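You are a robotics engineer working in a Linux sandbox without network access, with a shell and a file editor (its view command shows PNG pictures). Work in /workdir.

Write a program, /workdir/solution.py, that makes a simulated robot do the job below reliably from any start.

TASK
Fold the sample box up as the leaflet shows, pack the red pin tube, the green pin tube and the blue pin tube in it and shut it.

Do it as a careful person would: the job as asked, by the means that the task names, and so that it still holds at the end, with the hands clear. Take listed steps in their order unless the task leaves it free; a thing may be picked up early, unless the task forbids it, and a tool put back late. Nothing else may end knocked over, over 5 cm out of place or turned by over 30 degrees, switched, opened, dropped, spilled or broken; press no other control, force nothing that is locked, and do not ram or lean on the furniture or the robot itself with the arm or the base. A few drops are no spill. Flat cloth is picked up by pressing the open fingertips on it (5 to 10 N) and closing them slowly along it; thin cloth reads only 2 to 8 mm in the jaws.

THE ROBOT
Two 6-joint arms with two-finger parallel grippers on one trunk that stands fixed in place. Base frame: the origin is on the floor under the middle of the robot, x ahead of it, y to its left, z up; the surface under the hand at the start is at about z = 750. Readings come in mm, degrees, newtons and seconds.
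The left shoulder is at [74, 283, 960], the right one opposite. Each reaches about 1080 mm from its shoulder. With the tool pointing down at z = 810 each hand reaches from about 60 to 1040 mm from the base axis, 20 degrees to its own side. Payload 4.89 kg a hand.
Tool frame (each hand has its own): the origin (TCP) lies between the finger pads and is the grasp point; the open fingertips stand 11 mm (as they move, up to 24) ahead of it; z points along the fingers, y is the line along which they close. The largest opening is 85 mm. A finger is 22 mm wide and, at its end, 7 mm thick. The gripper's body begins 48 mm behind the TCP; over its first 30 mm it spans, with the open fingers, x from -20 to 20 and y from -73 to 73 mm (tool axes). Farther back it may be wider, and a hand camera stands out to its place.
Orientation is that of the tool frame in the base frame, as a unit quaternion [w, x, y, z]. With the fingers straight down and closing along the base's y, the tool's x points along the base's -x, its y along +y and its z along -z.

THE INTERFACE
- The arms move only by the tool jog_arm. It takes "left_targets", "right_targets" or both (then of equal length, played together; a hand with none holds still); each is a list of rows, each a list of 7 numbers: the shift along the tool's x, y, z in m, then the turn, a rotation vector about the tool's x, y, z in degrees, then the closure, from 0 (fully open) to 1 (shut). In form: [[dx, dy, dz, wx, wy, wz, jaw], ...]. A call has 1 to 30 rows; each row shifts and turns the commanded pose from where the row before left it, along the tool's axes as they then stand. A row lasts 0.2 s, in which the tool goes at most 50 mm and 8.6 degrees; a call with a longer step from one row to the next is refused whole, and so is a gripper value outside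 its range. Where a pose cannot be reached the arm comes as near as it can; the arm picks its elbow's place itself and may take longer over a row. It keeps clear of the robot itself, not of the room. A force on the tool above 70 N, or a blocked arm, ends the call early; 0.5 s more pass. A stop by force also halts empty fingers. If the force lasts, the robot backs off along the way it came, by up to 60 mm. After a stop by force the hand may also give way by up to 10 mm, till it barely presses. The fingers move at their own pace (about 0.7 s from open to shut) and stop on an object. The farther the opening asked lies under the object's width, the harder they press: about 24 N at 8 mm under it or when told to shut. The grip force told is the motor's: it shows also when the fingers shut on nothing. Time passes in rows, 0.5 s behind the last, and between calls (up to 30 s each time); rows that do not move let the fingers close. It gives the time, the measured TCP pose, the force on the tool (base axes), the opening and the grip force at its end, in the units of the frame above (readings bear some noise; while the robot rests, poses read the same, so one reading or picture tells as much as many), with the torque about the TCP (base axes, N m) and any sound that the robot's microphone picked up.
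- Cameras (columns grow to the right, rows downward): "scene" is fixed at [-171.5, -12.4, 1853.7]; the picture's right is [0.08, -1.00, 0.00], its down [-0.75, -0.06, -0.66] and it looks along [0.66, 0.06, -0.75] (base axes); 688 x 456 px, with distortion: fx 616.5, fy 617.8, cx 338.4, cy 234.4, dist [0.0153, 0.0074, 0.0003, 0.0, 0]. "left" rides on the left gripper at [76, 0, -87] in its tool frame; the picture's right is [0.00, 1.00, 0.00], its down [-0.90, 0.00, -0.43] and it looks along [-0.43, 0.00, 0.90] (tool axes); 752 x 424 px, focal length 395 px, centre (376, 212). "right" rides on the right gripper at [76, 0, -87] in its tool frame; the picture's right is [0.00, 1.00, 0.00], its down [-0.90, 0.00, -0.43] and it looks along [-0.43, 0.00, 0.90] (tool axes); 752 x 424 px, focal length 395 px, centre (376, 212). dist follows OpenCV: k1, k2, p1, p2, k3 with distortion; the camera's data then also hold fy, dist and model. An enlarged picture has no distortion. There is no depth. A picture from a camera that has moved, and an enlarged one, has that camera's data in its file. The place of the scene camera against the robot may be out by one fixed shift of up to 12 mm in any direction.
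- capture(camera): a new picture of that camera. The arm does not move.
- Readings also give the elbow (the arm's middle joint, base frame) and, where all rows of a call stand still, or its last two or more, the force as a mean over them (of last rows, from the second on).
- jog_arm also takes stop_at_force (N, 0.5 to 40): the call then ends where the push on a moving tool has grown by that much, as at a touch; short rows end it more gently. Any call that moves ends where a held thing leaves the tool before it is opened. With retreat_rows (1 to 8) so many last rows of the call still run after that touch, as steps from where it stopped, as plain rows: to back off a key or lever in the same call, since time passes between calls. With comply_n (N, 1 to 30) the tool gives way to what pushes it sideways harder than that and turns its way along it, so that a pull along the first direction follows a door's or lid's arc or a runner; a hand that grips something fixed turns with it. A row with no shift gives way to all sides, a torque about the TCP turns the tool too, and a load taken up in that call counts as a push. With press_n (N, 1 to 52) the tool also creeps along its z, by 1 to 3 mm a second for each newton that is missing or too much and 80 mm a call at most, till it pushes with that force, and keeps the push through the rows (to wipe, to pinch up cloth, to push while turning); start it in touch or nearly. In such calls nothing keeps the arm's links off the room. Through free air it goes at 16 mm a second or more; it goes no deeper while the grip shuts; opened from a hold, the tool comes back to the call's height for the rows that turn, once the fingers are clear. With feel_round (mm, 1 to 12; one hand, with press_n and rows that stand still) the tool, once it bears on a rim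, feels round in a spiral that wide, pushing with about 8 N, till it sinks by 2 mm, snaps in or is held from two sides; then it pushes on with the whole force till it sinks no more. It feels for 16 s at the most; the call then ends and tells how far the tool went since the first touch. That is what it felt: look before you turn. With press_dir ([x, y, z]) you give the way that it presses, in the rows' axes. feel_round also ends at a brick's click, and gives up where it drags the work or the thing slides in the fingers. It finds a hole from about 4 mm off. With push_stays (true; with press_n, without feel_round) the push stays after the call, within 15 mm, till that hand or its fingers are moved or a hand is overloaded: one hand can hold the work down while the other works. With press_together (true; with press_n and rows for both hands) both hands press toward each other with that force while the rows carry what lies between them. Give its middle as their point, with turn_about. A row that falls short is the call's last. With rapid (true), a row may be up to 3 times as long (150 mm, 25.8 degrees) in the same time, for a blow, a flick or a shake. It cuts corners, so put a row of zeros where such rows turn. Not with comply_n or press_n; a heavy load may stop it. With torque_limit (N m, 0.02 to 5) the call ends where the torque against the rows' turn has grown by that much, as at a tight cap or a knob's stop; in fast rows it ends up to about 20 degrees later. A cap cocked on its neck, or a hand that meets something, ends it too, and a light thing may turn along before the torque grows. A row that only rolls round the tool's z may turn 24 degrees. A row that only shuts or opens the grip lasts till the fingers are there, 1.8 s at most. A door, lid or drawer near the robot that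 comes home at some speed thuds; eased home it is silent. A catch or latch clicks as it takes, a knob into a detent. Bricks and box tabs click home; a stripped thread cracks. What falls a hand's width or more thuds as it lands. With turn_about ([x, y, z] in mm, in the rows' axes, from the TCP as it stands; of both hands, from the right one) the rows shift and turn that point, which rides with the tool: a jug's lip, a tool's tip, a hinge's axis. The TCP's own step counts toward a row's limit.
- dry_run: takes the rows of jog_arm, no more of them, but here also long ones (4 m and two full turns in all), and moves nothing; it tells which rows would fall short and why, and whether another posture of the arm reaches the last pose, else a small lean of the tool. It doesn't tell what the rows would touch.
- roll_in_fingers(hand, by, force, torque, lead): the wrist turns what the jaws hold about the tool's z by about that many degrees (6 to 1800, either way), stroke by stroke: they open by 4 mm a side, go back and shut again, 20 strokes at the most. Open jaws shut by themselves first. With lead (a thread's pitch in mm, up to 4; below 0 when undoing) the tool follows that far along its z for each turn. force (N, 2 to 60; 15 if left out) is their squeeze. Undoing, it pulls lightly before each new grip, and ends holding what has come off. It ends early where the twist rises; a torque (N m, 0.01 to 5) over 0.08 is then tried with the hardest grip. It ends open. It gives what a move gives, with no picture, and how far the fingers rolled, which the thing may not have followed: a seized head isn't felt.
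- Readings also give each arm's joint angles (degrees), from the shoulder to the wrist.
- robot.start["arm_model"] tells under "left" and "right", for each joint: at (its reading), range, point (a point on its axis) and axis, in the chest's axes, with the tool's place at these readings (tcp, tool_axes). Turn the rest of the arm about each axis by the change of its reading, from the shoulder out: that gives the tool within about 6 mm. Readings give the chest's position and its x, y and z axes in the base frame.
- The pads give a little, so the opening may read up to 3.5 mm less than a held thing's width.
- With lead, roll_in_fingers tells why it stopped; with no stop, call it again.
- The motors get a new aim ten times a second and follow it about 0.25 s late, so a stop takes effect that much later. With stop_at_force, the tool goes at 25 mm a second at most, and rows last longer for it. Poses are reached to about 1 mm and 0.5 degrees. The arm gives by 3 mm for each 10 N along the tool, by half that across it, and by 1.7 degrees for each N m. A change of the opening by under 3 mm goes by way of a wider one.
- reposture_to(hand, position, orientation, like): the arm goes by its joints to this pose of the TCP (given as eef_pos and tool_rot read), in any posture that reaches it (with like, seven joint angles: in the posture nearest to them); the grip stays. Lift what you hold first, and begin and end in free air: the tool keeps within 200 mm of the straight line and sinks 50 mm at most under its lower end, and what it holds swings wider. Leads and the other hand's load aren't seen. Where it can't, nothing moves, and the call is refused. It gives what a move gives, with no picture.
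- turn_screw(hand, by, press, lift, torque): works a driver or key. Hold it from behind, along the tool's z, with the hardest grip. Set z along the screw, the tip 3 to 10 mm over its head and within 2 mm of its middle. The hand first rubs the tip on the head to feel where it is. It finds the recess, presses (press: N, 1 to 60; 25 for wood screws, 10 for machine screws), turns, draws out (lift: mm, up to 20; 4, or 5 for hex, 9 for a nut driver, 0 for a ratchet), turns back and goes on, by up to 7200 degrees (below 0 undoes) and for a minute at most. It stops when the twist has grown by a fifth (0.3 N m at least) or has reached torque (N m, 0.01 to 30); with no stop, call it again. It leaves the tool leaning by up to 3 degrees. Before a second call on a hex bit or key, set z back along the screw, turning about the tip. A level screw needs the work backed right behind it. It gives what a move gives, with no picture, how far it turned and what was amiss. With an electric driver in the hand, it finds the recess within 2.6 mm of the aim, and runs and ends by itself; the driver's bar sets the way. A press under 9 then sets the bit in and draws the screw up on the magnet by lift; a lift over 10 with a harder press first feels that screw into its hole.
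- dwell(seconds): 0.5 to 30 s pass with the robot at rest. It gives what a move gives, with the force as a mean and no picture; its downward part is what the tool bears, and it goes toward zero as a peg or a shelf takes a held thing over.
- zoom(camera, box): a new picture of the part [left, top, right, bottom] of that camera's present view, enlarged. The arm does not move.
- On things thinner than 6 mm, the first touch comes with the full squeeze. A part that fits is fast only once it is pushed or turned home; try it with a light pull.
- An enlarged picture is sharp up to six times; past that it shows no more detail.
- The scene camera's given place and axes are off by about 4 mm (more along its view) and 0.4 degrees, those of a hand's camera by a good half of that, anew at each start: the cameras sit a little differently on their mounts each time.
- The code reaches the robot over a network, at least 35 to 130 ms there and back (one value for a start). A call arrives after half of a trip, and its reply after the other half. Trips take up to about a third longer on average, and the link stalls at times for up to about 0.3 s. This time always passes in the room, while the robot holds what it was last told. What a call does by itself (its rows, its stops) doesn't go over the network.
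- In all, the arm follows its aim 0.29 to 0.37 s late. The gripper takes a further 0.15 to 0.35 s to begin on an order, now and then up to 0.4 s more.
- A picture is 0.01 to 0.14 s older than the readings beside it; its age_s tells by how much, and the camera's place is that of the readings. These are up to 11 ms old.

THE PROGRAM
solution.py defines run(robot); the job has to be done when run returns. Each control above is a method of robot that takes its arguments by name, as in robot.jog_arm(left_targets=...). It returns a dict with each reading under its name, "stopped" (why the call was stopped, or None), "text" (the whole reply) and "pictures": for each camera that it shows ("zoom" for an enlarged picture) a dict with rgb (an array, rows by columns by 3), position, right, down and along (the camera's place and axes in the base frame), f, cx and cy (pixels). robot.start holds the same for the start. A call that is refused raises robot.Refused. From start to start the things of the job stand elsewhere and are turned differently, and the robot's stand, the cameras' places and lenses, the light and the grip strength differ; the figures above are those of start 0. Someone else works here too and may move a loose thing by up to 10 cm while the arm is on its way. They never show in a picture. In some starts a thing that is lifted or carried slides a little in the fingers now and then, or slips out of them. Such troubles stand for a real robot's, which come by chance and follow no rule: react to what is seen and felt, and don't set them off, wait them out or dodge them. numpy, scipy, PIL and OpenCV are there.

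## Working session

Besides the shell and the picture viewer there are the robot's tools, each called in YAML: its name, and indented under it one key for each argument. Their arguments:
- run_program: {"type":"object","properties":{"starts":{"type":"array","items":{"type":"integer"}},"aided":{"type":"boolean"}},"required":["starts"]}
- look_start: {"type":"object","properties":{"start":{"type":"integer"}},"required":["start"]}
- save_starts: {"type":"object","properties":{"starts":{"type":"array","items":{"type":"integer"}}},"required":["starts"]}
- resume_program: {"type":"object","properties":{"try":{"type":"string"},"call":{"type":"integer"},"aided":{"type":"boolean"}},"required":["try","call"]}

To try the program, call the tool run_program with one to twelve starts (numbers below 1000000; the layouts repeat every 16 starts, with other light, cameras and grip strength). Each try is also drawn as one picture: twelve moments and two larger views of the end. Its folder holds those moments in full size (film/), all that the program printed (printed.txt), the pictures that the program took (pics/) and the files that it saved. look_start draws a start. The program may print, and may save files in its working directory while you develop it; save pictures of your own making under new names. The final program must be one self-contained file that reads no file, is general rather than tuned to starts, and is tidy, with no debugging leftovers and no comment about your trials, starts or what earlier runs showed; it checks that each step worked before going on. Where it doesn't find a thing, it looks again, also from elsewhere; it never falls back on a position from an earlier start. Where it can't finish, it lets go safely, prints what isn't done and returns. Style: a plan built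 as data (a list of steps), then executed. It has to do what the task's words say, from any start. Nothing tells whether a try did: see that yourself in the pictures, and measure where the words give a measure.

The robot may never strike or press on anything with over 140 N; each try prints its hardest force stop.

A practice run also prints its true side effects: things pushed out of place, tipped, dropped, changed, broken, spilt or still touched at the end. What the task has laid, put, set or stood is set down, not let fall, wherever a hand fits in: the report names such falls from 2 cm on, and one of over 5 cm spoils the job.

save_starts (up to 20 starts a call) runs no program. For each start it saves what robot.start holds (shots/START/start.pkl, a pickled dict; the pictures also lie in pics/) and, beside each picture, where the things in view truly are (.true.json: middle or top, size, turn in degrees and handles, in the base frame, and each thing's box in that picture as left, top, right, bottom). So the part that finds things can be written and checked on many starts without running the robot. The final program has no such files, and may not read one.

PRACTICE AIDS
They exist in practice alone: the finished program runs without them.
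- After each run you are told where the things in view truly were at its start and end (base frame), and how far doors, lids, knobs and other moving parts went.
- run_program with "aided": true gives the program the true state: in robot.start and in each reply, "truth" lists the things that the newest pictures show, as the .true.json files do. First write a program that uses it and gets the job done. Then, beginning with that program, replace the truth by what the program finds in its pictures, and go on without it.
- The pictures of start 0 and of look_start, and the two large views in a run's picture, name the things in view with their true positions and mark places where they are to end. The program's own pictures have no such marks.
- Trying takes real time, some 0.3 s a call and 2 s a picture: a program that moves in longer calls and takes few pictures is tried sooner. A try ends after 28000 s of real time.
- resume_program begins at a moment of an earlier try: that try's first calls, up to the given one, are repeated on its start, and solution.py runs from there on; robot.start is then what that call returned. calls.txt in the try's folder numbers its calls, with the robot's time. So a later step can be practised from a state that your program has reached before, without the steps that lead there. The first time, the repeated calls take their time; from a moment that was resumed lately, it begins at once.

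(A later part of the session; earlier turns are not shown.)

```bash
cd /workdir; cat src/p1.py src/p2.py
```

```text
"""Fold the sample box, pack the three pin tubes in it and shut it.

Lengths are in mm, angles in degrees and poses are 4 x 4 matrices. A path is a
list of (tool pose, finger gap) pairs. The box frame has its origin on the table
under the middle of the base, x along the long side and y toward the lid.
"""
import itertools
import re
from collections import namedtuple
from contextlib import suppress
from functools import partial

import cv2
import numpy as np
from scipy.optimize import least_squares
from scipy.spatial import cKDTree
from scipy.spatial.transform import Rotation

TABLE = 750.0
UP = np.array([0.0, 0.0, 1.0])
X_AXIS = np.array([1.0, 0.0, 0.0])
Y_AXIS = np.array([0.0, 1.0, 0.0])


class Trouble(Exception):
    """A step cannot go on as planned."""


# ---------------------------------------------------------------- geometry

def unit(v):
    return np.asarray(v, float) / np.linalg.norm(v)


def cross(a, b):
    return np.array([a[1] * b[2] - a[2] * b[1], a[2] * b[0] - a[0] * b[2], a[0] * b[1] - a[1] * b[0]])


def heading(angle):
    return np.array([np.cos(np.radians(angle)), np.sin(np.radians(angle))])


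def bearing(v):
    return np.degrees(np.arctan2(v[1], v[0]))


def wrap(angle):
    return (angle + 180) % 360 - 180


def spin(vector):
    return cv2.Rodrigues(np.radians(np.asarray(vector, float)))[0]


def turn_between(a, b):
    return Rotation.from_matrix(a[:3, :3].T @ b[:3, :3]).as_rotvec(degrees=True)


def pose(position=(0, 0, 0), axes=np.eye(3)):
    m = np.eye(4)
    m[:3, :3], m[:3, 3] = axes, position
    return m


def planar(x, y, yaw=0.0, z=0.0):
    return pose((x, y, z), spin(UP * yaw))


def lifted(m, height):
    return pose(UP * height) @ m


def carried(m, points):
    return np.asarray(points, float) @ m[:3, :3].T + m[:3, 3]


def seen_from(m, points):
    return (np.asarray(points, float) - m[:3, 3]) @ m[:3, :3]


def axes_of(z, x):
    z = unit(z)
    x = unit(x - z * (z @ x))
    return np.array([x, cross(z, x), z]).T


def leaning(azimuth, tilt):
    """Tool z when the wrist leans toward the azimuth."""
    cos, sin = heading(tilt)
    return -np.array([*(heading(azimuth) * sin), cos])


def with_point_at(position, axes, point):
    return pose(np.asarray(position, float) - axes @ point, axes)


ROLLS = np.array([np.eye(4), planar(0, 0, 180)])


def placed(path, frame, roll=ROLLS[0]):
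    return [(frame @ m @ roll, gap) for m, gap in path]


def some(items, count):
    return [items[i] for i in np.unique(np.linspace(0, len(items) - 1, count).round().astype(int))]


# ---------------------------------------------------------------- the robot's shape

SIGN = {"left": 1, "right": -1}
OTHER = {"left": "right", "right": "left"}
SHOULDER = {hand: np.array([60.0, 420.0 * s, 960.0]) for hand, s in SIGN.items()}
UPPER_ARM, FOREARM, WRIST_OFFSET, WRIST_LINK, HAND_LENGTH = 425.0, 392.0, 134.0, 100.0, 242.0
OPEN = 85.0
GAP_STEP = 4.0  # the fingers make smaller changes by way of a wider opening
FINGER_HALF_WIDTH = 11.0
FINGER_PROFILE = ((0.0, 0.0), (4.9, 0.0), (12.3, 7.5))  # (out from the pad, back from the tip)
ASIDE = {hand: pose((430, 400 * s, 1080), axes_of(-UP, -X_AXIS)) for hand, s in SIGN.items()}

Posture = namedtuple("Posture", "reach margin roll link spheres")


def tip_length(gap):
    """How far the fingertips stand ahead of the TCP."""
    return np.sqrt(57.1 ** 2 - (gap / 2 - 6) ** 2) - 33.0


TIP = np.array([0.0, 0.0, tip_length(0)])
TIP_CORNERS = np.array([(x * half, y * out, -back) for x in (-1, 1) for y in (-1, 1)
                        for half, (out, back) in zip((FINGER_HALF_WIDTH, 7), FINGER_PROFILE[1:])])


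def hand_spheres(gap):
    tip, half = tip_length(gap), gap / 2
    finger = np.array([(0, half + 3, tip - 9, 11), (0, half + 5, tip - 28, 13), (0, half + 17, tip - 46, 17),
                       (0, 0.3 * gap + 36, tip - 67, 18), (0, 0.12 * gap + 52, -62 - 0.28 * gap, 17),
                       (0, 20, -85, 25)])
    body = [(0, 0, -62, 25), (0, 0, -120, 41), (0, 0, -160, 41), (0, 0, -200, 42), (0, 0, -242, 48),
            (0, 0, -270, 42), (-40, 0, -100, 25), (82, 0, -98, 24), (55, 0, -110, 12)]
    return np.vstack([finger, finger * (1, -1, 1, 1), body])


def posture(hand, m, gap=0.0):
    """The elbow-up posture for a tool pose: spare reach, least spare of all limits, and covering spheres."""
    s, z, shoulder = SIGN[hand], m[:3, 2], SHOULDER[hand]
    wrist = m[:3, 3] - HAND_LENGTH * z
    span = (wrist - shoulder)[:2]
    skew = np.degrees(np.arcsin(min(1.0, WRIST_OFFSET / np.hypot(*span))))
    ahead = np.array([*heading(bearing(span) + s * skew), 0])
    across = cross(UP, ahead)
    link = unit(cross(z, across))
    knuckle = wrist - WRIST_LINK * link
    end = knuckle + s * WRIST_OFFSET * across
    length = np.linalg.norm(end - shoulder)
    along = min(UPPER_ARM, (length ** 2 + UPPER_ARM ** 2 - FOREARM ** 2) / (2 * length))
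    line = (end - shoulder) / length
    elbow = shoulder + along * line + np.sqrt(max(0.0, UPPER_ARM ** 2 - along ** 2)) * cross(line, across)
    roll = bearing((-link @ m[:3, 0], link @ m[:3, 1]))
    reach = min(UPPER_ARM + FOREARM - 5 - length, length - 150)
    margin = min(reach, 175 - abs(roll), 78 - abs(np.degrees(np.arcsin(z @ across))))
    arm = [((knuckle + wrist) / 2, 42), (knuckle, 48), (knuckle - 25 * s * across, 42), ((knuckle + end) / 2, 42),
           (end, 48), (elbow, 62), (elbow - 138 * s * across, 65)]
    arm += [(elbow + (end - elbow) * k / 7, 42) for k in range(1, 7)]
    spheres = hand_spheres(gap)
    spheres[:, :3] = carried(m, spheres[:, :3])
    return Posture(reach, margin, roll, link, np.vstack([spheres, [(*p, r) for p, r in arm]]))


def clearance(a, b):
    return (np.linalg.norm(a[:, None, :3] - b[None, :, :3], axis=2) - a[:, None, 3] - b[None, :, 3]).min()


def hand_distance(m, points):
    """Least distance from a shut hand, taken as rounded slabs, to the points."""
    if len(points) == 0:
        return np.inf
    slabs = np.array([  # x range, two (|y|, z) ends, radius
        (-11, 11, 3, 21, 3, -11, 3), (-7, 7, 8, 13, 8, -16, 4.8), (-14.5, 14.5, 7, -20, 26, -25, 7),
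        (-17.5, 17.5, 26, -25, 54, -60, 7), (-19.5, 19.5, 9, -30, 13, -76, 6), (-12, 12, 0, -66, 15, -85, 22),
        (-10, 10, 30, -80, 54, -60, 8), (-37.5, 37.5, 0, -135, 0, -260, 37.5), (-30, 30, 0, -108, 30, -108, 8),
        (-53, -28, 0, -96, 0, -104, 18), (63, 100, 0, -95, 0, -100, 17)])
    local = seen_from(m, points)
    offset = np.c_[abs(local[:, 1]), local[:, 2]][:, None] - slabs[:, 2:4]
    run = slabs[:, 4:6] - slabs[:, 2:4]
    share = np.clip((offset * run).sum(-1) / (run * run).sum(-1), 0, 1)
    radial = np.linalg.norm(offset - share[..., None] * run, axis=-1) - slabs[:, 6]
    axial = np.maximum(slabs[:, 0] - local[:, :1], local[:, :1] - slabs[:, 1])
    return np.hypot(np.maximum(radial, 0), np.maximum(axial, 0)).min()


def glide(hand, a, b):
    """Poses on the straight line from a to b that roll the way the wrist's range allows."""
    first, last = posture(hand, a).roll, posture(hand, b).roll
    count = int(max(abs(last - first) / 15, np.linalg.norm(a[:3, 3] - b[:3, 3]) / 75)) + 1
    poses = []
    for share in np.arange(1, count) / count:
        position, z = a[:3, 3] + (b - a)[:3, 3] * share, unit(a[:3, 2] + (b - a)[:3, 2] * share)
        link = posture(hand, pose(position, axes_of(z, X_AXIS))).link
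        poses.append(pose(position, axes_of(z, -link)) @ planar(0, 0, first + (last - first) * share))
    return poses + [b]


def jog_row(a, b, gap):
    closure = np.clip(1 - GAP_STEP * round(gap / GAP_STEP) / OPEN, 0, 1)
    return [float(v) for v in (*seen_from(a, b[:3, 3]) / 1000, *turn_between(a, b), closure)]


class Arms:
    """Turns paths into jog rows and keeps track of the commanded poses."""

    def __init__(self, robot):
        self.robot = robot
        self.reading = robot.dwell(seconds=0.5)
        self.aim = {hand: self.measured(hand) for hand in SIGN}
        self.gap = {hand: float(np.clip(self.opening(hand), 0, OPEN)) for hand in SIGN}
        self.clicks = 0

    def measured(self, hand):
        w, x, y, z = self.reading[hand + "_tool_rot"]
        return pose(self.reading[hand + "_eef_pos"], Rotation.from_quat([x, y, z, w]).as_matrix())

    def opening(self, hand):
        return self.reading[hand + "_finger_gap"]

    def force(self, hand):
        return np.array(self.reading[hand + "_force"])

    def spheres(self, hand):
        return posture(hand, self.aim[hand], self.gap[hand]).spheres

    def note(self, reading):
        self.reading = reading
        self.clicks += sum(line.count("click") for line in reading["text"].splitlines() if line.startswith("heard"))

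    def wait(self, seconds):
        self.note(self.robot.dwell(seconds=seconds))

    def grip(self, hand, gap):
        self.move({hand: [(self.aim[hand], gap)] * 3})

    def shift(self, hand, by, step=8):
        self.move({hand: [(pose(by) @ self.aim[hand], self.gap[hand])] * 2}, step)

    def settle(self, hand):
        """In free air, drop the error that has built up between the aim and the true pose."""
        here = self.measured(hand)
        if np.linalg.norm(turn_between(here, self.aim[hand])) < 0.6:
            here[:3, :3] = self.aim[hand][:3, :3]
        self.aim[hand] = here

    def would_meet(self, hand, path):
        """Whether the robot finds its other arm in the way of a path."""
        path = some(path, 30)
        rows = [jog_row(a, *b) for a, b in zip([self.aim[hand]] + [m for m, _ in path], path)]
        return "other arm" in self.robot.dry_run(**{hand + "_targets": rows})["text"]

    def subdivided(self, paths, step, turn):
        now = {hand: (self.aim[hand], self.gap[hand]) for hand in paths}
        rows = []
        for i in range(max(map(len, paths.values()))):
            goal = {hand: path[min(i, len(path) - 1)] for hand, path in paths.items()}
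            legs = {hand: ((goal[hand][0] - m)[:3, 3], turn_between(m, goal[hand][0]), goal[hand][1] - gap)
                    for hand, (m, gap) in now.items()}
            count = 1 + int(max(max(np.linalg.norm(shift) / step, np.linalg.norm(twist) / turn)
                                for shift, twist, _ in legs.values()))
            for share in np.arange(1, count + 1) / count:
                rows.append({hand: (pose(shift * share) @ now[hand][0] @ pose(axes=spin(twist * share)),
                                    now[hand][1] + widen * share) for hand, (shift, twist, widen) in legs.items()})
            now = goal
        return rows

    def move(self, paths, step=40, turn=8, carrying=False, **options):
        """Plays the hands' paths together. Returns whether they were followed to the end.

        Card that slides out from between the fingers stops the robot; unless carrying, the paths then go on.
        """
        rows = self.subdivided(paths, step, turn)
        while rows:
            targets = {hand + "_targets": [] for hand in rows[0]}
            for row in rows[:30]:
                for hand, (m, gap) in row.items():
                    targets[hand + "_targets"].append(jog_row(self.aim[hand], m, gap))
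                    self.aim[hand], self.gap[hand] = m, gap
            self.note(self.robot.jog_arm(**targets, **options))
            why = self.reading["stopped"]
            if not why:
                rows = rows[30:]
                continue
            idle = {hand: (self.aim[hand], self.gap[hand]) for hand in SIGN}
            self.aim = {hand: self.measured(hand) for hand in SIGN}
            if carrying or "left the tool" not in why:
                return False
            rest = rows[int((re.findall(r"row (\d+)", why) or [30])[0]):] or rows[-1:]
            rows = self.subdivided({hand: [row.get(hand, idle[hand]) for row in rest] for hand in SIGN}, step, turn)
        return True


# ---------------------------------------------------------------- the box

CARD = 3.0
HALF_LENGTH, HALF_WIDTH = 96.5, 56.6
SIDE, WALL, WALL_TOP, INNER_WALL, LID, WING, FLAP = 37.6, 38.0, 6.7, 35.6, 102.9, 29.7, 28.9
RIM = WALL + CARD
BLANK_MIDDLE = np.array([0.0, 43.0, 0.0])
TUBE_LENGTH, TUBE_WIDTH = 160.0, 20.0
SLEEVE = ((-10.0, 78.0), (-9.5, 9.5), (0.0, 17.0))  # the coloured half, within its rounded edges

Panel = namedtuple("Panel", "parent hinge outline")


def mirrored(points):
    return [(-x, y) for x, y in reversed(points)]


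def build_panels():
    """The flat blank. A hinge frame has x pointing from the crease out over its panel."""
    def panel(parent, x, y, direction, outline):
        return Panel(parent, planar(x, y, direction), np.array(outline, float))

    def across(parent, y, half):
        return panel(parent, 0, y, 90 * np.sign(y), half + mirrored(half))

    panels = {
        "base": across(None, 0, [(96.5, -56.6), (96.5, 56.6)]),
        "front wall": across("base", -56.6, [(97.8, -94.7), (97.8, -56.6)]),
        "wall top": across("front wall", -94.7, [(93, -101.4), (93.2, -94.7)]),
        "inner wall": across("wall top", -101.4, [(35.7, -137), (37.3, -140), (68.5, -140), (70.5, -137),
                                                  (90.5, -137), (93, -101.4)]),
        "back wall": across("base", 56.6, [(96.3, 56.6), (96.3, 94.6)]),
        "lid": across("back wall", 94.6, [(92.6, 94.6), (92.6, 197.5)]),
        "flap": across("lid", 197.5, [(87, 197.5), (76, 226.4)])}
    for end, s, turned in (("right", 1, list), ("left", -1, mirrored)):
        side = end + " side"
        panels[side] = panel("base", 96.5 * s, 0, 90 - 90 * s,
                             turned([(96.5, -54.5), (134.2, -54.5), (134.2, 54.5), (96.5, 54.5)]))
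        panels[end + " front ear"] = panel(side, 116 * s, -53.1, -90, turned(
            [(99.5, -53.1), (99.5, -102), (122.3, -102), (132.3, -82.5), (132.3, -53.1)]))
        panels[end + " back ear"] = panel(side, 116 * s, 53.1, 90, turned(
            [(99.5, 53.1), (132.3, 53.1), (132.3, 79), (122.3, 98.5), (99.5, 98.5)]))
        panels[end + " wing"] = panel("lid", 92 * s, 155, 90 - 90 * s, turned(
            [(92, 101.3), (99, 102.7), (106, 108), (113, 117), (121.7, 133), (121.7, 178.5), (92, 190)]))
    return panels


def rim_samples(outline, spacing=4.0):
    """Points along an anticlockwise outline, and the outward normals there."""
    points, normals = [], []
    for a, b in zip(outline, np.roll(outline, -1, axis=0)):
        count = int(np.linalg.norm(b - a) / spacing) + 1
        points += [(*(a + (b - a) * (k + 0.5) / count), 0) for k in range(count)]
        normals += [unit([b[1] - a[1], a[0] - b[0], 0])] * count
    return np.array(points), np.array(normals)


def face_samples(outline, spacing=9.0):
    grid = itertools.product(*(np.arange(lo + 6, hi, spacing) for lo, hi in zip(outline.min(0), outline.max(0))))
    inside = [(x, y, 0) for x, y in grid if cv2.pointPolygonTest(np.float32(outline), (x, y), True) > 3]
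    return np.vstack([rim_samples(outline)[0], np.reshape(inside, (-1, 3))])


def cut_edges(name):
    """The sides of a panel's outline that do not lie along a crease."""
    hinges = [panel.hinge for other, panel in PANELS.items() if name in (other, panel.parent)]
    corners = np.c_[PANELS[name].outline, np.zeros(len(PANELS[name].outline))]
    sides = np.stack([corners, np.roll(corners, -1, axis=0)], axis=1)
    return sides[[all(abs(seen_from(hinge, side)[:, 0]).max() > 1.6 for hinge in hinges) for side in sides]]


PANELS = build_panels()
CUTS = {name: cut_edges(name) for name in PANELS}
RIMS = {name: rim_samples(panel.outline) for name, panel in PANELS.items()}
FACES = {name: face_samples(panel.outline) for name, panel in PANELS.items()}


class Box(namedtuple("Box", "place angles")):
    """Where the box lies (x, y, yaw) and how far each crease is folded."""

    @property
    def frame(self):
        return planar(*self.place, z=TABLE)

    @property
    def middle(self):
        return carried(self.frame, BLANK_MIDDLE)

    def at(self, place):
        return Box(np.array(place, float), self.angles)

    def centred(self, middle, yaw):
        return self.at((*(middle[:2] - (spin(UP * yaw) @ BLANK_MIDDLE)[:2]), yaw))

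    def folded(self, angles):
        return Box(self.place, {**self.angles, **angles})

    def panel_poses(self):
        poses = {"base": lifted(self.frame, CARD / 2)}
        for name, (parent, hinge, _) in PANELS.items():
            if parent:
                crease, fold = hinge[:3, 3], spin(-hinge[:3, 1] * self.angles[name])
                poses[name] = poses[parent] @ with_point_at(crease, fold, crease)
        return poses

    def points(self):
        return np.vstack([carried(m, FACES[name]) for name, m in self.panel_poses().items()])

    def raised_points(self):
        points = self.points()
        return points[points[:, 2] > TABLE + 7]

    def faces(self):
        return [carried(m, np.c_[PANELS[name].outline, np.full(len(PANELS[name].outline), z)])
                for name, m in self.panel_poses().items() for z in (-CARD / 2, CARD / 2)]


FLAT = Box(np.zeros(3), dict.fromkeys(PANELS, 0.0))
```

```bash
cd /workdir; cat src/p3.py src/p4.py
```

```text
# ---------------------------------------------------------------- seeing

CAMERA = np.array([76.0, 0.0, -87.0])
COLOURS = ("red", "green", "blue")


def viewpoint(target, offset, behind):
    """Tool pose that puts the camera at target + offset, looking past the open fingers at the target."""
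    axes = axes_of(-np.asarray(offset, float), np.array([*heading(behind), 0])) @ spin(Y_AXIS * 21)
    return with_point_at(np.add(target, offset), axes, CAMERA)


def sample(image, pixels):
    pixels = np.float32(pixels)
    values = cv2.remap(image, pixels.reshape(len(pixels), -1, 2), None, cv2.INTER_LINEAR)
    return values.reshape(pixels.shape[:-1] + image.shape[2:])


class Picture:
    """A hand camera's picture, balanced so that the table is grey."""

    def __init__(self, hand, data, mounts, spheres):
        self.hand, self.mounts = hand, mounts
        self.nominal = pose(data["position"], axes_of(data["along"], np.array(data["right"])))
        self.focal, self.centre = data["f"], np.array([data["cx"], data["cy"]]) - 0.5
        self.shape = data["rgb"].shape[:2]
        self.free = np.zeros(self.shape, np.float32)
        self.free[2:-2, 2:-2] = 1
        for sphere, depth in zip(spheres, seen_from(self.nominal, spheres[:, :3])[:, 2]):
            if depth > sphere[3] + 20:
                u, v = self.project(sphere[:3])
                cv2.circle(self.free, (int(u), int(v)), int(self.focal * 1.22 * sphere[3] / depth), 0, -1)
        rgb = cv2.GaussianBlur(np.float32(data["rgb"]), (0, 0), 0.6) + 6
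        ratio = rgb[self.free > 0][::7]
        ratio = ratio / ratio[:, 1:2]
        warmth = ratio[:, 0] / ratio[:, 2]
        self.rgb = rgb / np.median(ratio[warmth < np.percentile(warmth, 45)], axis=0)
        red, green, blue = np.log(self.rgb).transpose(2, 0, 1)
        self.warmth, self.tint, self.light = red - blue, green - (red + blue) / 2, green
        self.card = np.clip((self.warmth - 0.1) / 0.2, 0, 1) * (self.tint > -0.03) * (self.tint < 0.2)
        contrast = cv2.morphologyEx(self.light, cv2.MORPH_GRADIENT, np.ones((3, 3), np.uint8))
        self.edges = np.clip((cv2.GaussianBlur(contrast, (0, 0), 0.8) - 0.06) / 0.3, 0, 1)

    @property
    def camera(self):
        mount = self.mounts[self.hand]
        return self.nominal @ pose(mount[:3], spin(mount[3:]))

    def project(self, points):
        local = seen_from(self.camera, points)
        return self.focal * local[..., :2] / np.maximum(local[..., 2:], 20) + self.centre

    def on_plane(self, pixels, height):
        camera = self.camera
        rays = np.c_[(np.asarray(pixels, float) - self.centre) / self.focal, np.ones(len(pixels))] @ camera[:3, :3].T
        return camera[:3, 3] + rays * (height - camera[2, 3]) / np.minimum(rays[:, 2:], -0.05)

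    def silhouette(self, faces):
        mask = np.zeros(self.shape, np.float32)
        corners = np.int32(self.project(np.vstack(faces)) * 16)
        for face in np.split(corners, np.cumsum([len(face) for face in faces])[:-1]):
            cv2.fillPoly(mask, [face], 1, cv2.LINE_8, 4)
        return mask


def table_grid(middle, half, cell):
    steps = np.arange(-half, half + cell / 2, cell)
    x, y = np.meshgrid(middle[0] + steps, middle[1] + steps, indexing="ij")
    return np.dstack([x, y, np.full(x.shape, TABLE + CARD)])


def search_box(pictures, box, radius):
    """Coarse place of a box with known folds: card inside its outline, none just outside."""
    cell, half = 5.0, 260
    grid = table_grid(box.middle, radius + half, cell)
    maps = [sample((2 * p.card - 1) * p.free, p.project(grid)) for p in pictures]
    patches = [p.project(table_grid(box.middle, half, cell)) for p in pictures]
    found = []
    for yaw in range(-180, 180, 3):
        faces, score = box.centred(box.middle, yaw).faces(), 0
        for picture, seen, patch in zip(pictures, maps, patches):
            inside = sample(picture.silhouette(faces), patch)
            band = np.ones((9, 9), np.uint8)
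            template = 2 * inside - cv2.dilate(inside, band) - 0.7 * cv2.erode(inside, band)
            score = score + cv2.matchTemplate(seen, template, cv2.TM_CCORR)
        i, j = np.unravel_index(score.argmax(), score.shape)
        found.append((score[i, j], yaw, box.middle[:2] + cell * np.array([i, j]) - radius))
    _, yaw, middle = max(found, key=lambda item: item[0])
    return box.centred(middle, yaw)


def match_outline(picture, box, span):
    """Pairs points of the box's outline with the card's edge in the picture.

    Returns the points (per panel, in the flat blank), the edge pixels, the outline's normals
    there, and how many points were in view.
    """
    mask, offsets = picture.silhouette(box.faces()), np.arange(-span - 2, span + 2.1, 0.5)
    excess = np.float32(picture.rgb[..., 0] - picture.rgb[..., 2]) * (picture.tint > -0.05)
    points, pixels, directions, in_view = {}, [np.zeros((0, 2))], [np.zeros((0, 2))], 0
    for name, m in box.panel_poses().items():
        rim, outward = RIMS[name]
        at, ahead, out, over = picture.project(carried(m, [rim, rim + np.cross(UP, outward), rim + outward, rim + UP]))
        normal = (ahead - at)[:, ::-1] * (1, -1)
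        normal *= (np.sign(((out - at) * normal).sum(1)) / (np.linalg.norm(normal, axis=1) + 1e-9))[:, None]
        face = np.sign(((over - at) * normal).sum(1))[:, None] * CARD / 2
        lines = (at + (over - at) * face)[:, None] + offsets[:, None] * normal[:, None]
        shown = (sample(mask, lines[:, offsets >= 1.5]).max(1) < 0.6) & (sample(picture.free, lines).min(1) > 0.9)
        profile, card = sample(excess, lines), sample(picture.card, lines)
        drop = (profile[:, 2:-6] - profile[:, 6:-2]) * (card[:, :-8] > 0.5) * (card[:, 8:] < 0.5)
        good = shown & (drop.max(1) > 8)
        weight = np.maximum(drop[good] - 0.6 * drop[good].max(1, keepdims=True), 0)
        pixels.append((lines[good, 4:-4] * weight[..., None]).sum(1) / weight.sum(1, keepdims=True))
        points[name] = (rim + UP * face)[good]
        directions.append(normal[good])
        in_view += shown.sum()
    return points, np.vstack(pixels), np.vstack(directions), in_view


def refine_box(pictures, box, calibrate=False):
    """Fits place and folds to the card's outline. Returns the box and the share of its outline that fits.

    With calibrate, the cameras' places on their mounts are fitted too.
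    """
    creases = [name for name, angle in box.angles.items() if angle]
    mounts, hands = pictures[0].mounts, list(SIGN) if calibrate else []
    prior = np.r_[box.place, [box.angles[name] for name in creases], np.zeros(6 * len(hands))]
    spread = np.r_[30, 30, 10, np.full(len(creases), 3.0), [1, 1, 1, 0.15, 0.15, 0.15] * len(hands)]

    def unpacked(values):
        mounts.update(zip(hands, values[3 + len(creases):].reshape(-1, 6)))
        return box.at(values[:3]).folded(dict(zip(creases, values[3:])))

    def misses(values):
        poses, parts = unpacked(values).panel_poses(), [(values - prior) / spread]
        for picture, (points, pixels, normals, _) in zip(pictures, matches):
            model = picture.project(np.vstack([carried(poses[name], p) for name, p in points.items()]))
            parts.append(((model - pixels) * normals).sum(1))
        return np.concatenate(parts)

    values = prior
    for span in (10, 5, 3):
        matches = [match_outline(picture, unpacked(values), span) for picture in pictures]
        values = least_squares(misses, values, loss="cauchy", f_scale=span / 4, x_scale="jac", max_nfev=15).x
    fitting = (abs(misses(values)[len(prior):]) < 1.5).sum()
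    return box.at(unpacked(values).place), fitting / max(60, sum(match[3] for match in matches))


def agreement(picture, box):
    """How well a box explains a picture: plain card on its faces and contrast along its visible cut edges."""
    camera, nearest, gains = picture.camera, np.zeros(picture.shape, np.float32), np.zeros(picture.shape, np.float32)
    for name, m in box.panel_poses().items():
        corners = picture.project(PANELS[name].outline @ m[:3, :2].T + m[:3, 3])
        low, high = (np.clip(p, 0, picture.shape[::-1]).astype(int) for p in (corners.min(0) - 3, corners.max(0) + 4))
        if min(high - low) < 1:
            continue
        window = np.s_[low[1]:high[1], low[0]:high[0]]
        kind = np.zeros((high - low)[::-1], np.uint8)
        cv2.fillPoly(kind, [np.int32((corners - low) * 16)], 1, cv2.LINE_8, 4)
        cv2.polylines(kind, list(np.int32((picture.project(carried(m, CUTS[name])) - low) * 16)), False, 2, 2, shift=4)
        plane = camera[:3, :3].T @ m[:3, 2] / (m[:3, 2] @ (m - camera)[:3, 3] + 1e-6)
        rows, columns = ((i - centre) / picture.focal for i, centre in zip(np.ogrid[window], picture.centre[::-1]))
        nearness = plane[0] * columns + plane[1] * rows + plane[2] + 1e-5 * kind
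        shown = (kind > 0) & (nearness > nearest[window])
        card, edges = picture.card[window], picture.edges[window]
        np.copyto(gains[window], np.where(kind == 1, 2 * card - 1 - 1.5 * edges, card + 4 * edges - 2), where=shown)
        np.copyto(nearest[window], nearness, where=shown)
    return float((gains * picture.free).sum())


def likeliest(pictures, boxes):
    return max(boxes, key=lambda box: sum(agreement(picture, box) for picture in pictures))


def fit_folds(pictures, box, touched):
    """The box with the touched creases, and those next to them, folded as the pictures show them."""
    ranges = {"front wall": [{"front wall": wall, "wall top": 0.4 * bend, "inner wall": 0.6 * bend}
                             for wall in range(0, 91, 9) for bend in (*range(0, 131, 13), 180)],
              "back wall": [{"back wall": wall, "lid": lid} for wall in range(0, 91, 9) for lid in range(0, 100, 9)],
              "wall top": [], "inner wall": [], "lid": []}
    creases = [name for name, panel in PANELS.items() if name in touched or panel.parent in touched]
    for name in creases:
        options = ranges.get(name, [{name: angle} for angle in range(-16, 130, 4)])
        box = likeliest(pictures, [box, *map(box.folded, options)])
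    creases += sorted({PANELS[name].parent for name in touched} - {"base", *creases})
    for step, name in itertools.product((6, 6, 3, 3, 1.5), creases):
        countered = [()] + [(child,) for child in creases if PANELS[child].parent == name and child in ranges]
        options = [{name: box.angles[name] + turn, **{child: box.angles[child] - 1.3 * turn for child in children}}
                   for turn in (-step, step) for children in countered]
        box = likeliest(pictures, [box, *map(box.folded, options)])
    return box


def fit_lid(pictures, box):
    """The box with its lid where the print on it lines up in two pictures, or None if it does so nowhere."""
    grid = np.array([[(x, y, -CARD / 2) for x in range(-84, 85, 2)] for y in range(102, 191, 2)])

    def likeness(guess):
        patches = [sample(p.light, p.project(carried(guess.panel_poses()["lid"], grid))) for p in pictures]
        a, b = ((cv2.GaussianBlur(patch, (0, 0), 1) - cv2.GaussianBlur(patch, (0, 0), 3)).ravel() for patch in patches)
        return 2 * a @ b / (a @ a + b @ b + 1e-5 * len(a))

    guesses = [box.folded({"back wall": 87, "lid": lid, "flap": 87}) for lid in range(70, 103)]
    best = max(guesses, key=likeness)
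    return best if likeness(best) > 0.55 else None


class Leaflet:
    """The leaflet's stand. Its frame has x along the foot, to the robot's left, and y over the free table."""

    DEPTH, HEIGHT = 195.0, 270.0

    def __init__(self, ends, start):
        self.frame = planar(*ends.mean(0), bearing(ends[1] - ends[0]), TABLE)
        self.half = np.linalg.norm(ends[1] - ends[0]) / 2
        if seen_from(self.frame, start)[1] < 0:
            self.frame = self.frame @ ROLLS[1]

    def clearance(self, spheres):
        """From the stand, taken as a wedge, and from the wall that may be right behind it."""
        x, y, z = seen_from(self.frame, spheres[:, :3]).T
        front = np.maximum((y * self.HEIGHT + z * self.DEPTH) / np.hypot(self.HEIGHT, self.DEPTH), z - self.HEIGHT)
        stand = np.hypot(np.maximum(front, 0), np.maximum(abs(x) - self.half, 0))
        return (np.minimum(stand, y + self.DEPTH - 20) - spheres[:, 3]).min()


def find_leaflet(pictures, box):
    """The foot is the white edge that all views put at the same place on the table and that faces the box."""
    cell = 3.0
    grid = table_grid(box.middle, 660, cell)
    white, views = 0, 0
    for picture in pictures:
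        on_card = (picture.silhouette(box.faces()) * picture.free) > 0
        if on_card.sum() < 500:
            continue
        bright = picture.light > np.median(picture.light[on_card]) + 0.08
        paper = np.float32(bright & (abs(picture.warmth) < 0.16))
        pixels = picture.project(grid)
        white = white + sample(paper * picture.free, pixels)
        views = views + sample(picture.free, pixels)
    agreed = np.uint8((white > 0.65 * views) & (views > 1.5))
    agreed = cv2.morphologyEx(agreed, cv2.MORPH_CLOSE, np.ones((3, 3), np.uint8))
    bare = np.float32((white < 0.35 * views) & (views > 0.5))
    edge = np.argwhere(agreed > cv2.erode(agreed, np.ones((3, 3), np.uint8)))
    if len(edge) < 50:
        return None
    offsets = grid[edge[:, 0], edge[:, 1], :2] - box.middle[:2]
    foot = offsets[:0]
    for direction in range(-180, 180):
        normal = heading(direction)
        near = offsets[sample(bare, (edge - 3 * normal)[:, ::-1]) > 0.9]
        counts = np.histogram(near @ normal, np.arange(120, 520, 2.0))[0]
        line = near[abs(near @ normal - 121 - 2 * np.convolve(counts, np.ones(3), "same").argmax()) < 4]
        foot = max(foot, line, key=len)
    if len(foot) * cell < 200:
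        return None
    along = np.linalg.svd(foot - foot.mean(0), full_matrices=False)[2][0]
    spots = np.sort((foot - foot.mean(0)) @ along)
    spots = max(np.split(spots, np.flatnonzero(np.diff(spots) > 60) + 1), key=len)
    return Leaflet(box.middle[:2] + foot.mean(0) + np.outer(spots[[0, -1]], along), box.middle)


def tube_mask(picture, colour):
    red, green, blue = np.log(picture.rgb).transpose(2, 0, 1)
    lead = {"red": red - green - 0.2, "green": green - np.maximum(red, blue) + 0.1, "blue": blue - red - 0.1}[colour]
    if colour == "blue":
        lead = lead * (blue > green + 0.1)
    return np.uint8(lead > 0.27)


def find_tube(picture, colour, floor=TABLE):
    """A tube's frame on the floor under its middle, x toward the coloured half, and a cost for the sighting."""
    mask = cv2.morphologyEx(tube_mask(picture, colour), cv2.MORPH_CLOSE, np.ones((5, 5), np.uint8))
    blobs = cv2.findContours(mask, cv2.RETR_EXTERNAL, cv2.CHAIN_APPROX_NONE)[0]
    blobs = sorted((blob[:, 0] for blob in blobs if cv2.contourArea(blob) > 12), key=len, reverse=True)
    if not blobs:
        return None
    flats = [picture.on_plane(blob, floor + 0.75 * TUBE_WIDTH)[:, :2] for blob in blobs]
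    near = [np.linalg.norm(flat.mean(0) - flats[0].mean(0)) < np.ptp(SLEEVE[0]) for flat in flats]
    rim, flat = (np.vstack(list(itertools.compress(parts, near))) for parts in (blobs, flats))
    if sample(picture.free, rim).min() < 0.9:
        return None
    sleeve = np.array(list(itertools.product(*SLEEVE)))
    directions, eye = heading(np.arange(0, 360, 6)), picture.camera[:3, 3]
    extent, pixel = (rim @ directions).max(0), np.linalg.norm(eye - (*flat.mean(0), floor)) / picture.focal

    def misses(place):
        frame = planar(*place, z=floor)
        on_near_face = sleeve[:, 1] * (seen_from(frame, eye)[1] - sleeve[:, 1]) > 0
        shown = sleeve[on_near_face | (sleeve[:, 0] > 0) | (sleeve[:, 2] > 0)]
        miss = (picture.project(carried(frame, shown)) @ directions).max(0) - extent
        return miss - np.clip(miss.mean(), 0, 1.5)

    def streaks(fit):
        """How plainly the bare half, with its pin, shows as streaks along the tube."""
        strip = [[(x, y, TUBE_WIDTH / 2) for y in np.arange(-9, 9.1, 1.5)] for x in range(-66, -14, 3)]
        steps = np.diff(sample(picture.light, picture.project(carried(planar(*fit.x, z=floor), strip))), axis=1)
        return abs(np.median(steps, axis=0)).sum()

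    axis = np.linalg.svd(flat - flat.mean(0), full_matrices=False)[2][0]
    worse, fit = sorted((least_squares(misses, [*(flat.mean(0) - way * sleeve[:, 0].mean()), bearing(way)])
                         for way in (axis, -axis)), key=streaks)
    error = np.sqrt(np.mean(fit.fun ** 2)) * pixel
    if error > 3:
        return None
    return planar(*fit.x, z=floor), pixel + error + 0.2 / (streaks(fit) - streaks(worse) + 0.01)
# ---------------------------------------------------------------- strokes
# Fold paths are drawn in a hinge frame's (x, z) plane. A lean tips the wrist outward, along +x.

# One hand pins the card at one of the spots, aiming press mm too deep. The other, in one of the rolls, follows
# the legs (paths), waits for dwell seconds and takes the way back. After that the creases should stand as in folds.
Stroke = namedtuple("Stroke", "legs back spots press folds dwell rolls", defaults=(0, ROLLS))

DOWN = axes_of(-UP, X_AXIS)
FRONT, BACK = PANELS["front wall"].hinge, PANELS["back wall"].hinge
RIDGE = -HALF_WIDTH + WALL_TOP / 2
BASE_SPOTS = [(x * half, y, CARD) for y, half in ((15, 45), (35, 45), (46, 25)) for x in (0, -1, 1)]
STRADDLE = 76.0


def on_card(*legs):
    """A point on the outer face of a chain of panels, each given as (length, fold)."""
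    point, angle = np.array([0, CARD / 2]), 0
    for length, fold in legs:
        angle += fold
        point = point + length * heading(angle)
    return point + CARD / 2 * heading(angle - 90)


def standing(point, axes):
    """A shut hand with its tip over the point and its lowest corner at the point's height."""
    return with_point_at(point - UP * (TIP_CORNERS @ axes[2]).min(), axes, TIP)


def nudge(point, lean):
    """A shut hand with the leading corner of its tip at the point."""
    axes = axes_of(leaning(0, lean), X_AXIS)
    return with_point_at((point[0], 0, point[1]), axes, TIP - FINGER_HALF_WIDTH * X_AXIS), 0.0


def astride(point, lean, gap, out=0.0):
    """An open hand, closing across the crease, with the leading finger's tip at the point."""
    axes = axes_of(leaning(0, lean), Y_AXIS)
    return with_point_at((point[0], 0, point[1]), axes, (0, -gap / 2 - out, tip_length(gap))), gap


def panel_length(name):
    return seen_from(PANELS[name].hinge, RIMS[name][0])[:, 0].max()


def pin_spots(name):
    """Spots on the parent panel that are in line with a push on this panel."""
    distances = {"side": (136, 120), "wing": (122, 105), "flap": (72,)}[name.split()[-1]]
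    return carried(PANELS[name].hinge, [(-distance, 0, CARD) for distance in distances])


def prise(length, attempt, onward=()):
    """Legs that press on a flat panel's edge and take it up by friction, in two bites, and push on from there."""
    radius, legs = length - 7.5 - min(attempt, 2), []
    for angles in ((3, 6, 9, 12, 16, 20, 25, 30, 36, 42), (3, 7, 12, 18, 24, 30, 36, 42, 48, 54)):
        push = [(length + 7, 8)] + [(length + 7, 0)] * 3 + [(x, 0) for x in (length + 2, length - 3, radius, radius)]
        lift = [on_card((radius, angle)) for angle in (0, 0, *angles, angles[-1])]
        legs += [push, lift + [(length + 7, lift[-1][1])]]
    legs[-1][-1:-1] = onward
    return [[nudge(point, -1) for point in leg] for leg in legs]


def sweep(length, first, top, lean=10):
    """Carries a panel's raised edge round on the finger's face."""
    shaft, points = heading(90 - lean), []
    for angle in (*np.arange(first, top, 9), top):
        point = on_card((length, angle)) - 6.5 * shaft if angle < 90 - lean else on_card((length - 6.5, angle))
        lowest = 2 * FINGER_HALF_WIDTH * shaft[0] + 0.5
        points.append(np.array([point[0] - np.interp(angle, (40, 80), (3, 1)), max(point[1], lowest)]))
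    return [nudge(p, lean) for p in [points[0] + (11, 0), points[0] + (3, 0)] + points]


def crease(name, now, top, dwell, rest, attempt):
    """Overfolds a panel to top, so that it springs back to rest."""
    length, hinge = panel_length(name), PANELS[name].hinge
    legs = prise(length, attempt) * int(now < 22) + [sweep(length, np.clip(now - 20, 15, 50), top)]
    back = sweep(length, rest - 30, top)[-2::-1]
    return Stroke([placed(leg, hinge) for leg in legs], placed(back, hinge), pin_spots(name), 16, {name: rest}, dwell)


def swing_ear(name, top):
    """Leads an ear of a standing side round into the tray."""
    sx, sy = np.sign(PANELS[name].hinge[:2, 3])

    def directions(angle):
        cos, sin = heading(angle)
        return np.array([-sx * sin, sy * cos, 0]), np.array([sx * cos, sy * sin, 0])

    def behind_ear(angle):
        along, out = directions(angle)
        axes = axes_of(-0.14 * out - UP, directions(top)[1])
        root = np.array([HALF_LENGTH * sx, PANELS[name].hinge[1, 3], np.interp(angle, (0, 60), (8, 12))])
        return standing(root + 36 * along + (CARD / 2 + (TIP_CORNERS @ axes.T @ -out).max()) * out, axes), 0.0

    spots = [(-40 * sx, y, CARD) for y in (0, 25, -25)] + [(0, -25 * sy, CARD)]
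    return Stroke([[behind_ear(angle) for angle in (*np.arange(-45, top, 10), top, top, top)]],
                  [behind_ear(angle) for angle in np.linspace(top - 15, 60, 7)], spots, 6, {name: 84}, 1)


def straighten(name, inward):
    """Pushes a side upright again once its ears are in."""
    path = placed([nudge((x, 22), -1) for x in (25, 12, -inward, -inward)], PANELS[name].hinge)
    return Stroke([path], path[::-1], pin_spots(name), 10, {name: 85}, 5)


def raise_front_wall(wall, bend, attempt):
    """Takes up the inner wall, creases it, and lifts the front wall by the foot of it."""
    level = [(x, 23) for x in (12, 7, 2, -2, -2, -2)]  # a level push keeps the wall top flat
    legs = prise(INNER_WALL, attempt, level) * int(2 * wall + bend < 22) + [sweep(INNER_WALL, 15, 100)] * int(bend < 35)
    arc = [nudge(on_card((52, angle)), 30) for angle in np.linspace(13, 96, 16)]
    lift = placed([nudge((78, 30), 10), nudge((74, 12), 30)] + arc, FRONT)
    return Stroke([placed(leg, PANELS["inner wall"].hinge) for leg in legs] + [lift],
                  placed([*arc[-2:-7:-2], nudge((55, 48), 30)], FRONT), BASE_SPOTS, 17,
                  {"front wall": 42, "wall top": 5, "inner wall": 45}, 4)


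def spanning(lead, rear):
    """An open hand with a fingertip at each of two points."""
    return astride(lead, -bearing(rear - lead), np.linalg.norm(rear - lead))


def roll_front_wall(wall, bend):
    """The rear finger stands the creased wall up and backs it while the other rolls the inner wall down."""
    def backing(rear, gap, lean):
        return spanning(rear + gap * heading(180 - lean), rear)

    if bend < 68:  # the leading finger lifts the wall by its inner wall
        arc = [np.array([75, 37])] + [on_card(leg) for leg in np.linspace((52, 45), (60, 102), 12)]
        path = [astride(lead, np.interp(lead[1], (37, 58), (33, 60)), 40) for lead in arc]
    else:  # the inner wall is hooked over already, and the leading finger passes above it
        arc = [on_card((26, angle)) for angle in np.linspace(max(wall - 8, 25), 87, 10)]
        arc = [np.array([62, arc[0][1]])] + arc
        path = [backing(rear, 68, np.interp(rear[1], (10, 22), (42, 60))) for rear in arc]
        path += [backing(arc[-1], gap, 60) for gap in (68, 62, 56, 50, 45, 40, 40)]
    leads = [(-18, 60), (-21, 56), (-23, 52), (-24, 48), *np.linspace((-24, 44), (-20, 11), 12)]
    path += [spanning(np.array(lead), np.array([1.5, np.interp(lead[1], (11, 60), (11, 27))])) for lead in leads]
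    rear = np.array([1.5, 11])
    path += [backing(rear, gap, 0) for gap in (21, 21, 21, 18, 15, 12)] + [astride((-WALL_TOP / 2, 12), 0, 0)] * 9
    back = [backing(rear + (0, 3), gap, 0) for gap in (12, 12, 20, 30, 40, 50, 50, 50)]
    off_centre = FRONT @ planar(0, 25)
    return Stroke([placed(path, off_centre)], placed(back, off_centre), BASE_SPOTS, 16,
                  {"front wall": 90, "wall top": 90, "inner wall": 90}, rolls=ROLLS[:1])


def on_lid(wall, lid, distance):
    return on_card((WALL, wall), (distance, lid))


def on_flap(wall, lid, flap, distance):
    return on_card((WALL, wall), (LID, lid), (distance, flap))


def raise_lid():
    """Gets under the creased flap and stands the back wall up by it."""
    folds = [(wall, np.interp(wall, (0, 12, 60), (0, 13, 30))) for wall in (2, *range(6, 91, 6))] + [(90, 36), (90, 42)]
    points = [(170, 10), (150, 10), (144, 10)] + [on_flap(*fold, 62, 8) - 2 * heading(sum(fold)) for fold in folds]
    path = placed([nudge(p, 22) for p in points], BACK)
    return Stroke([path], path[:-12:-1], [(0, RIDGE, RIM)], 12, {"back wall": 46, "lid": 19}, 1)


def tip_lid(wall, lid, distance):
    """The leading finger of a wide open hand against the raised lid."""
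    lean, normal = 32, heading(wall + lid - 90)
    bulk = max((out * heading(-lean) - back * heading(90 - lean)) @ normal for out, back in FINGER_PROFILE)
    return astride(on_lid(wall, lid, distance) + bulk * normal, lean, STRADDLE)


def straddle_lid(ajar, behind=-1.0):
    """One finger backs the back wall while the other holds the lid so many degrees from shut."""
    rear = np.array([behind, 30])
    front = min((on_lid(89, 91 - ajar, distance) for distance in np.arange(50, 80, 0.1)),
                key=lambda point: abs(np.linalg.norm(point - rear) - STRADDLE))
    return astride(front, -bearing(rear - front), STRADDLE)


def bring_lid_over():
    stages = ((40, 15, 85), (50, 22, 85), (62, 28, 85), (75, 32, 75), (85, 34, 70), (90, 36, 70))
    return Stroke([placed([tip_lid(*stage) for stage in stages], BACK)], [], [(0, RIDGE, RIM)], 10,
                  {"back wall": 90, "lid": 42})


def bend_flap(ajar, flap, shift=(0, 0)):
    """A shut hand, coming from the front, against the flap of the lid that is held ajar."""
    x, z = on_flap(89, 91 - ajar, flap, 19) + shift
    return placed([nudge((-x, z), 15)], ROLLS[1])[0]


def leaning_poses(spots, tilts):
    for spot, azimuth, tilt, sign in itertools.product(spots, range(0, 360, 20), tilts, (1, -1)):
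        z = leaning(azimuth, tilt)
        yield standing(np.array(spot, float), axes_of(z, sign * cross(z, UP))), tilt
```

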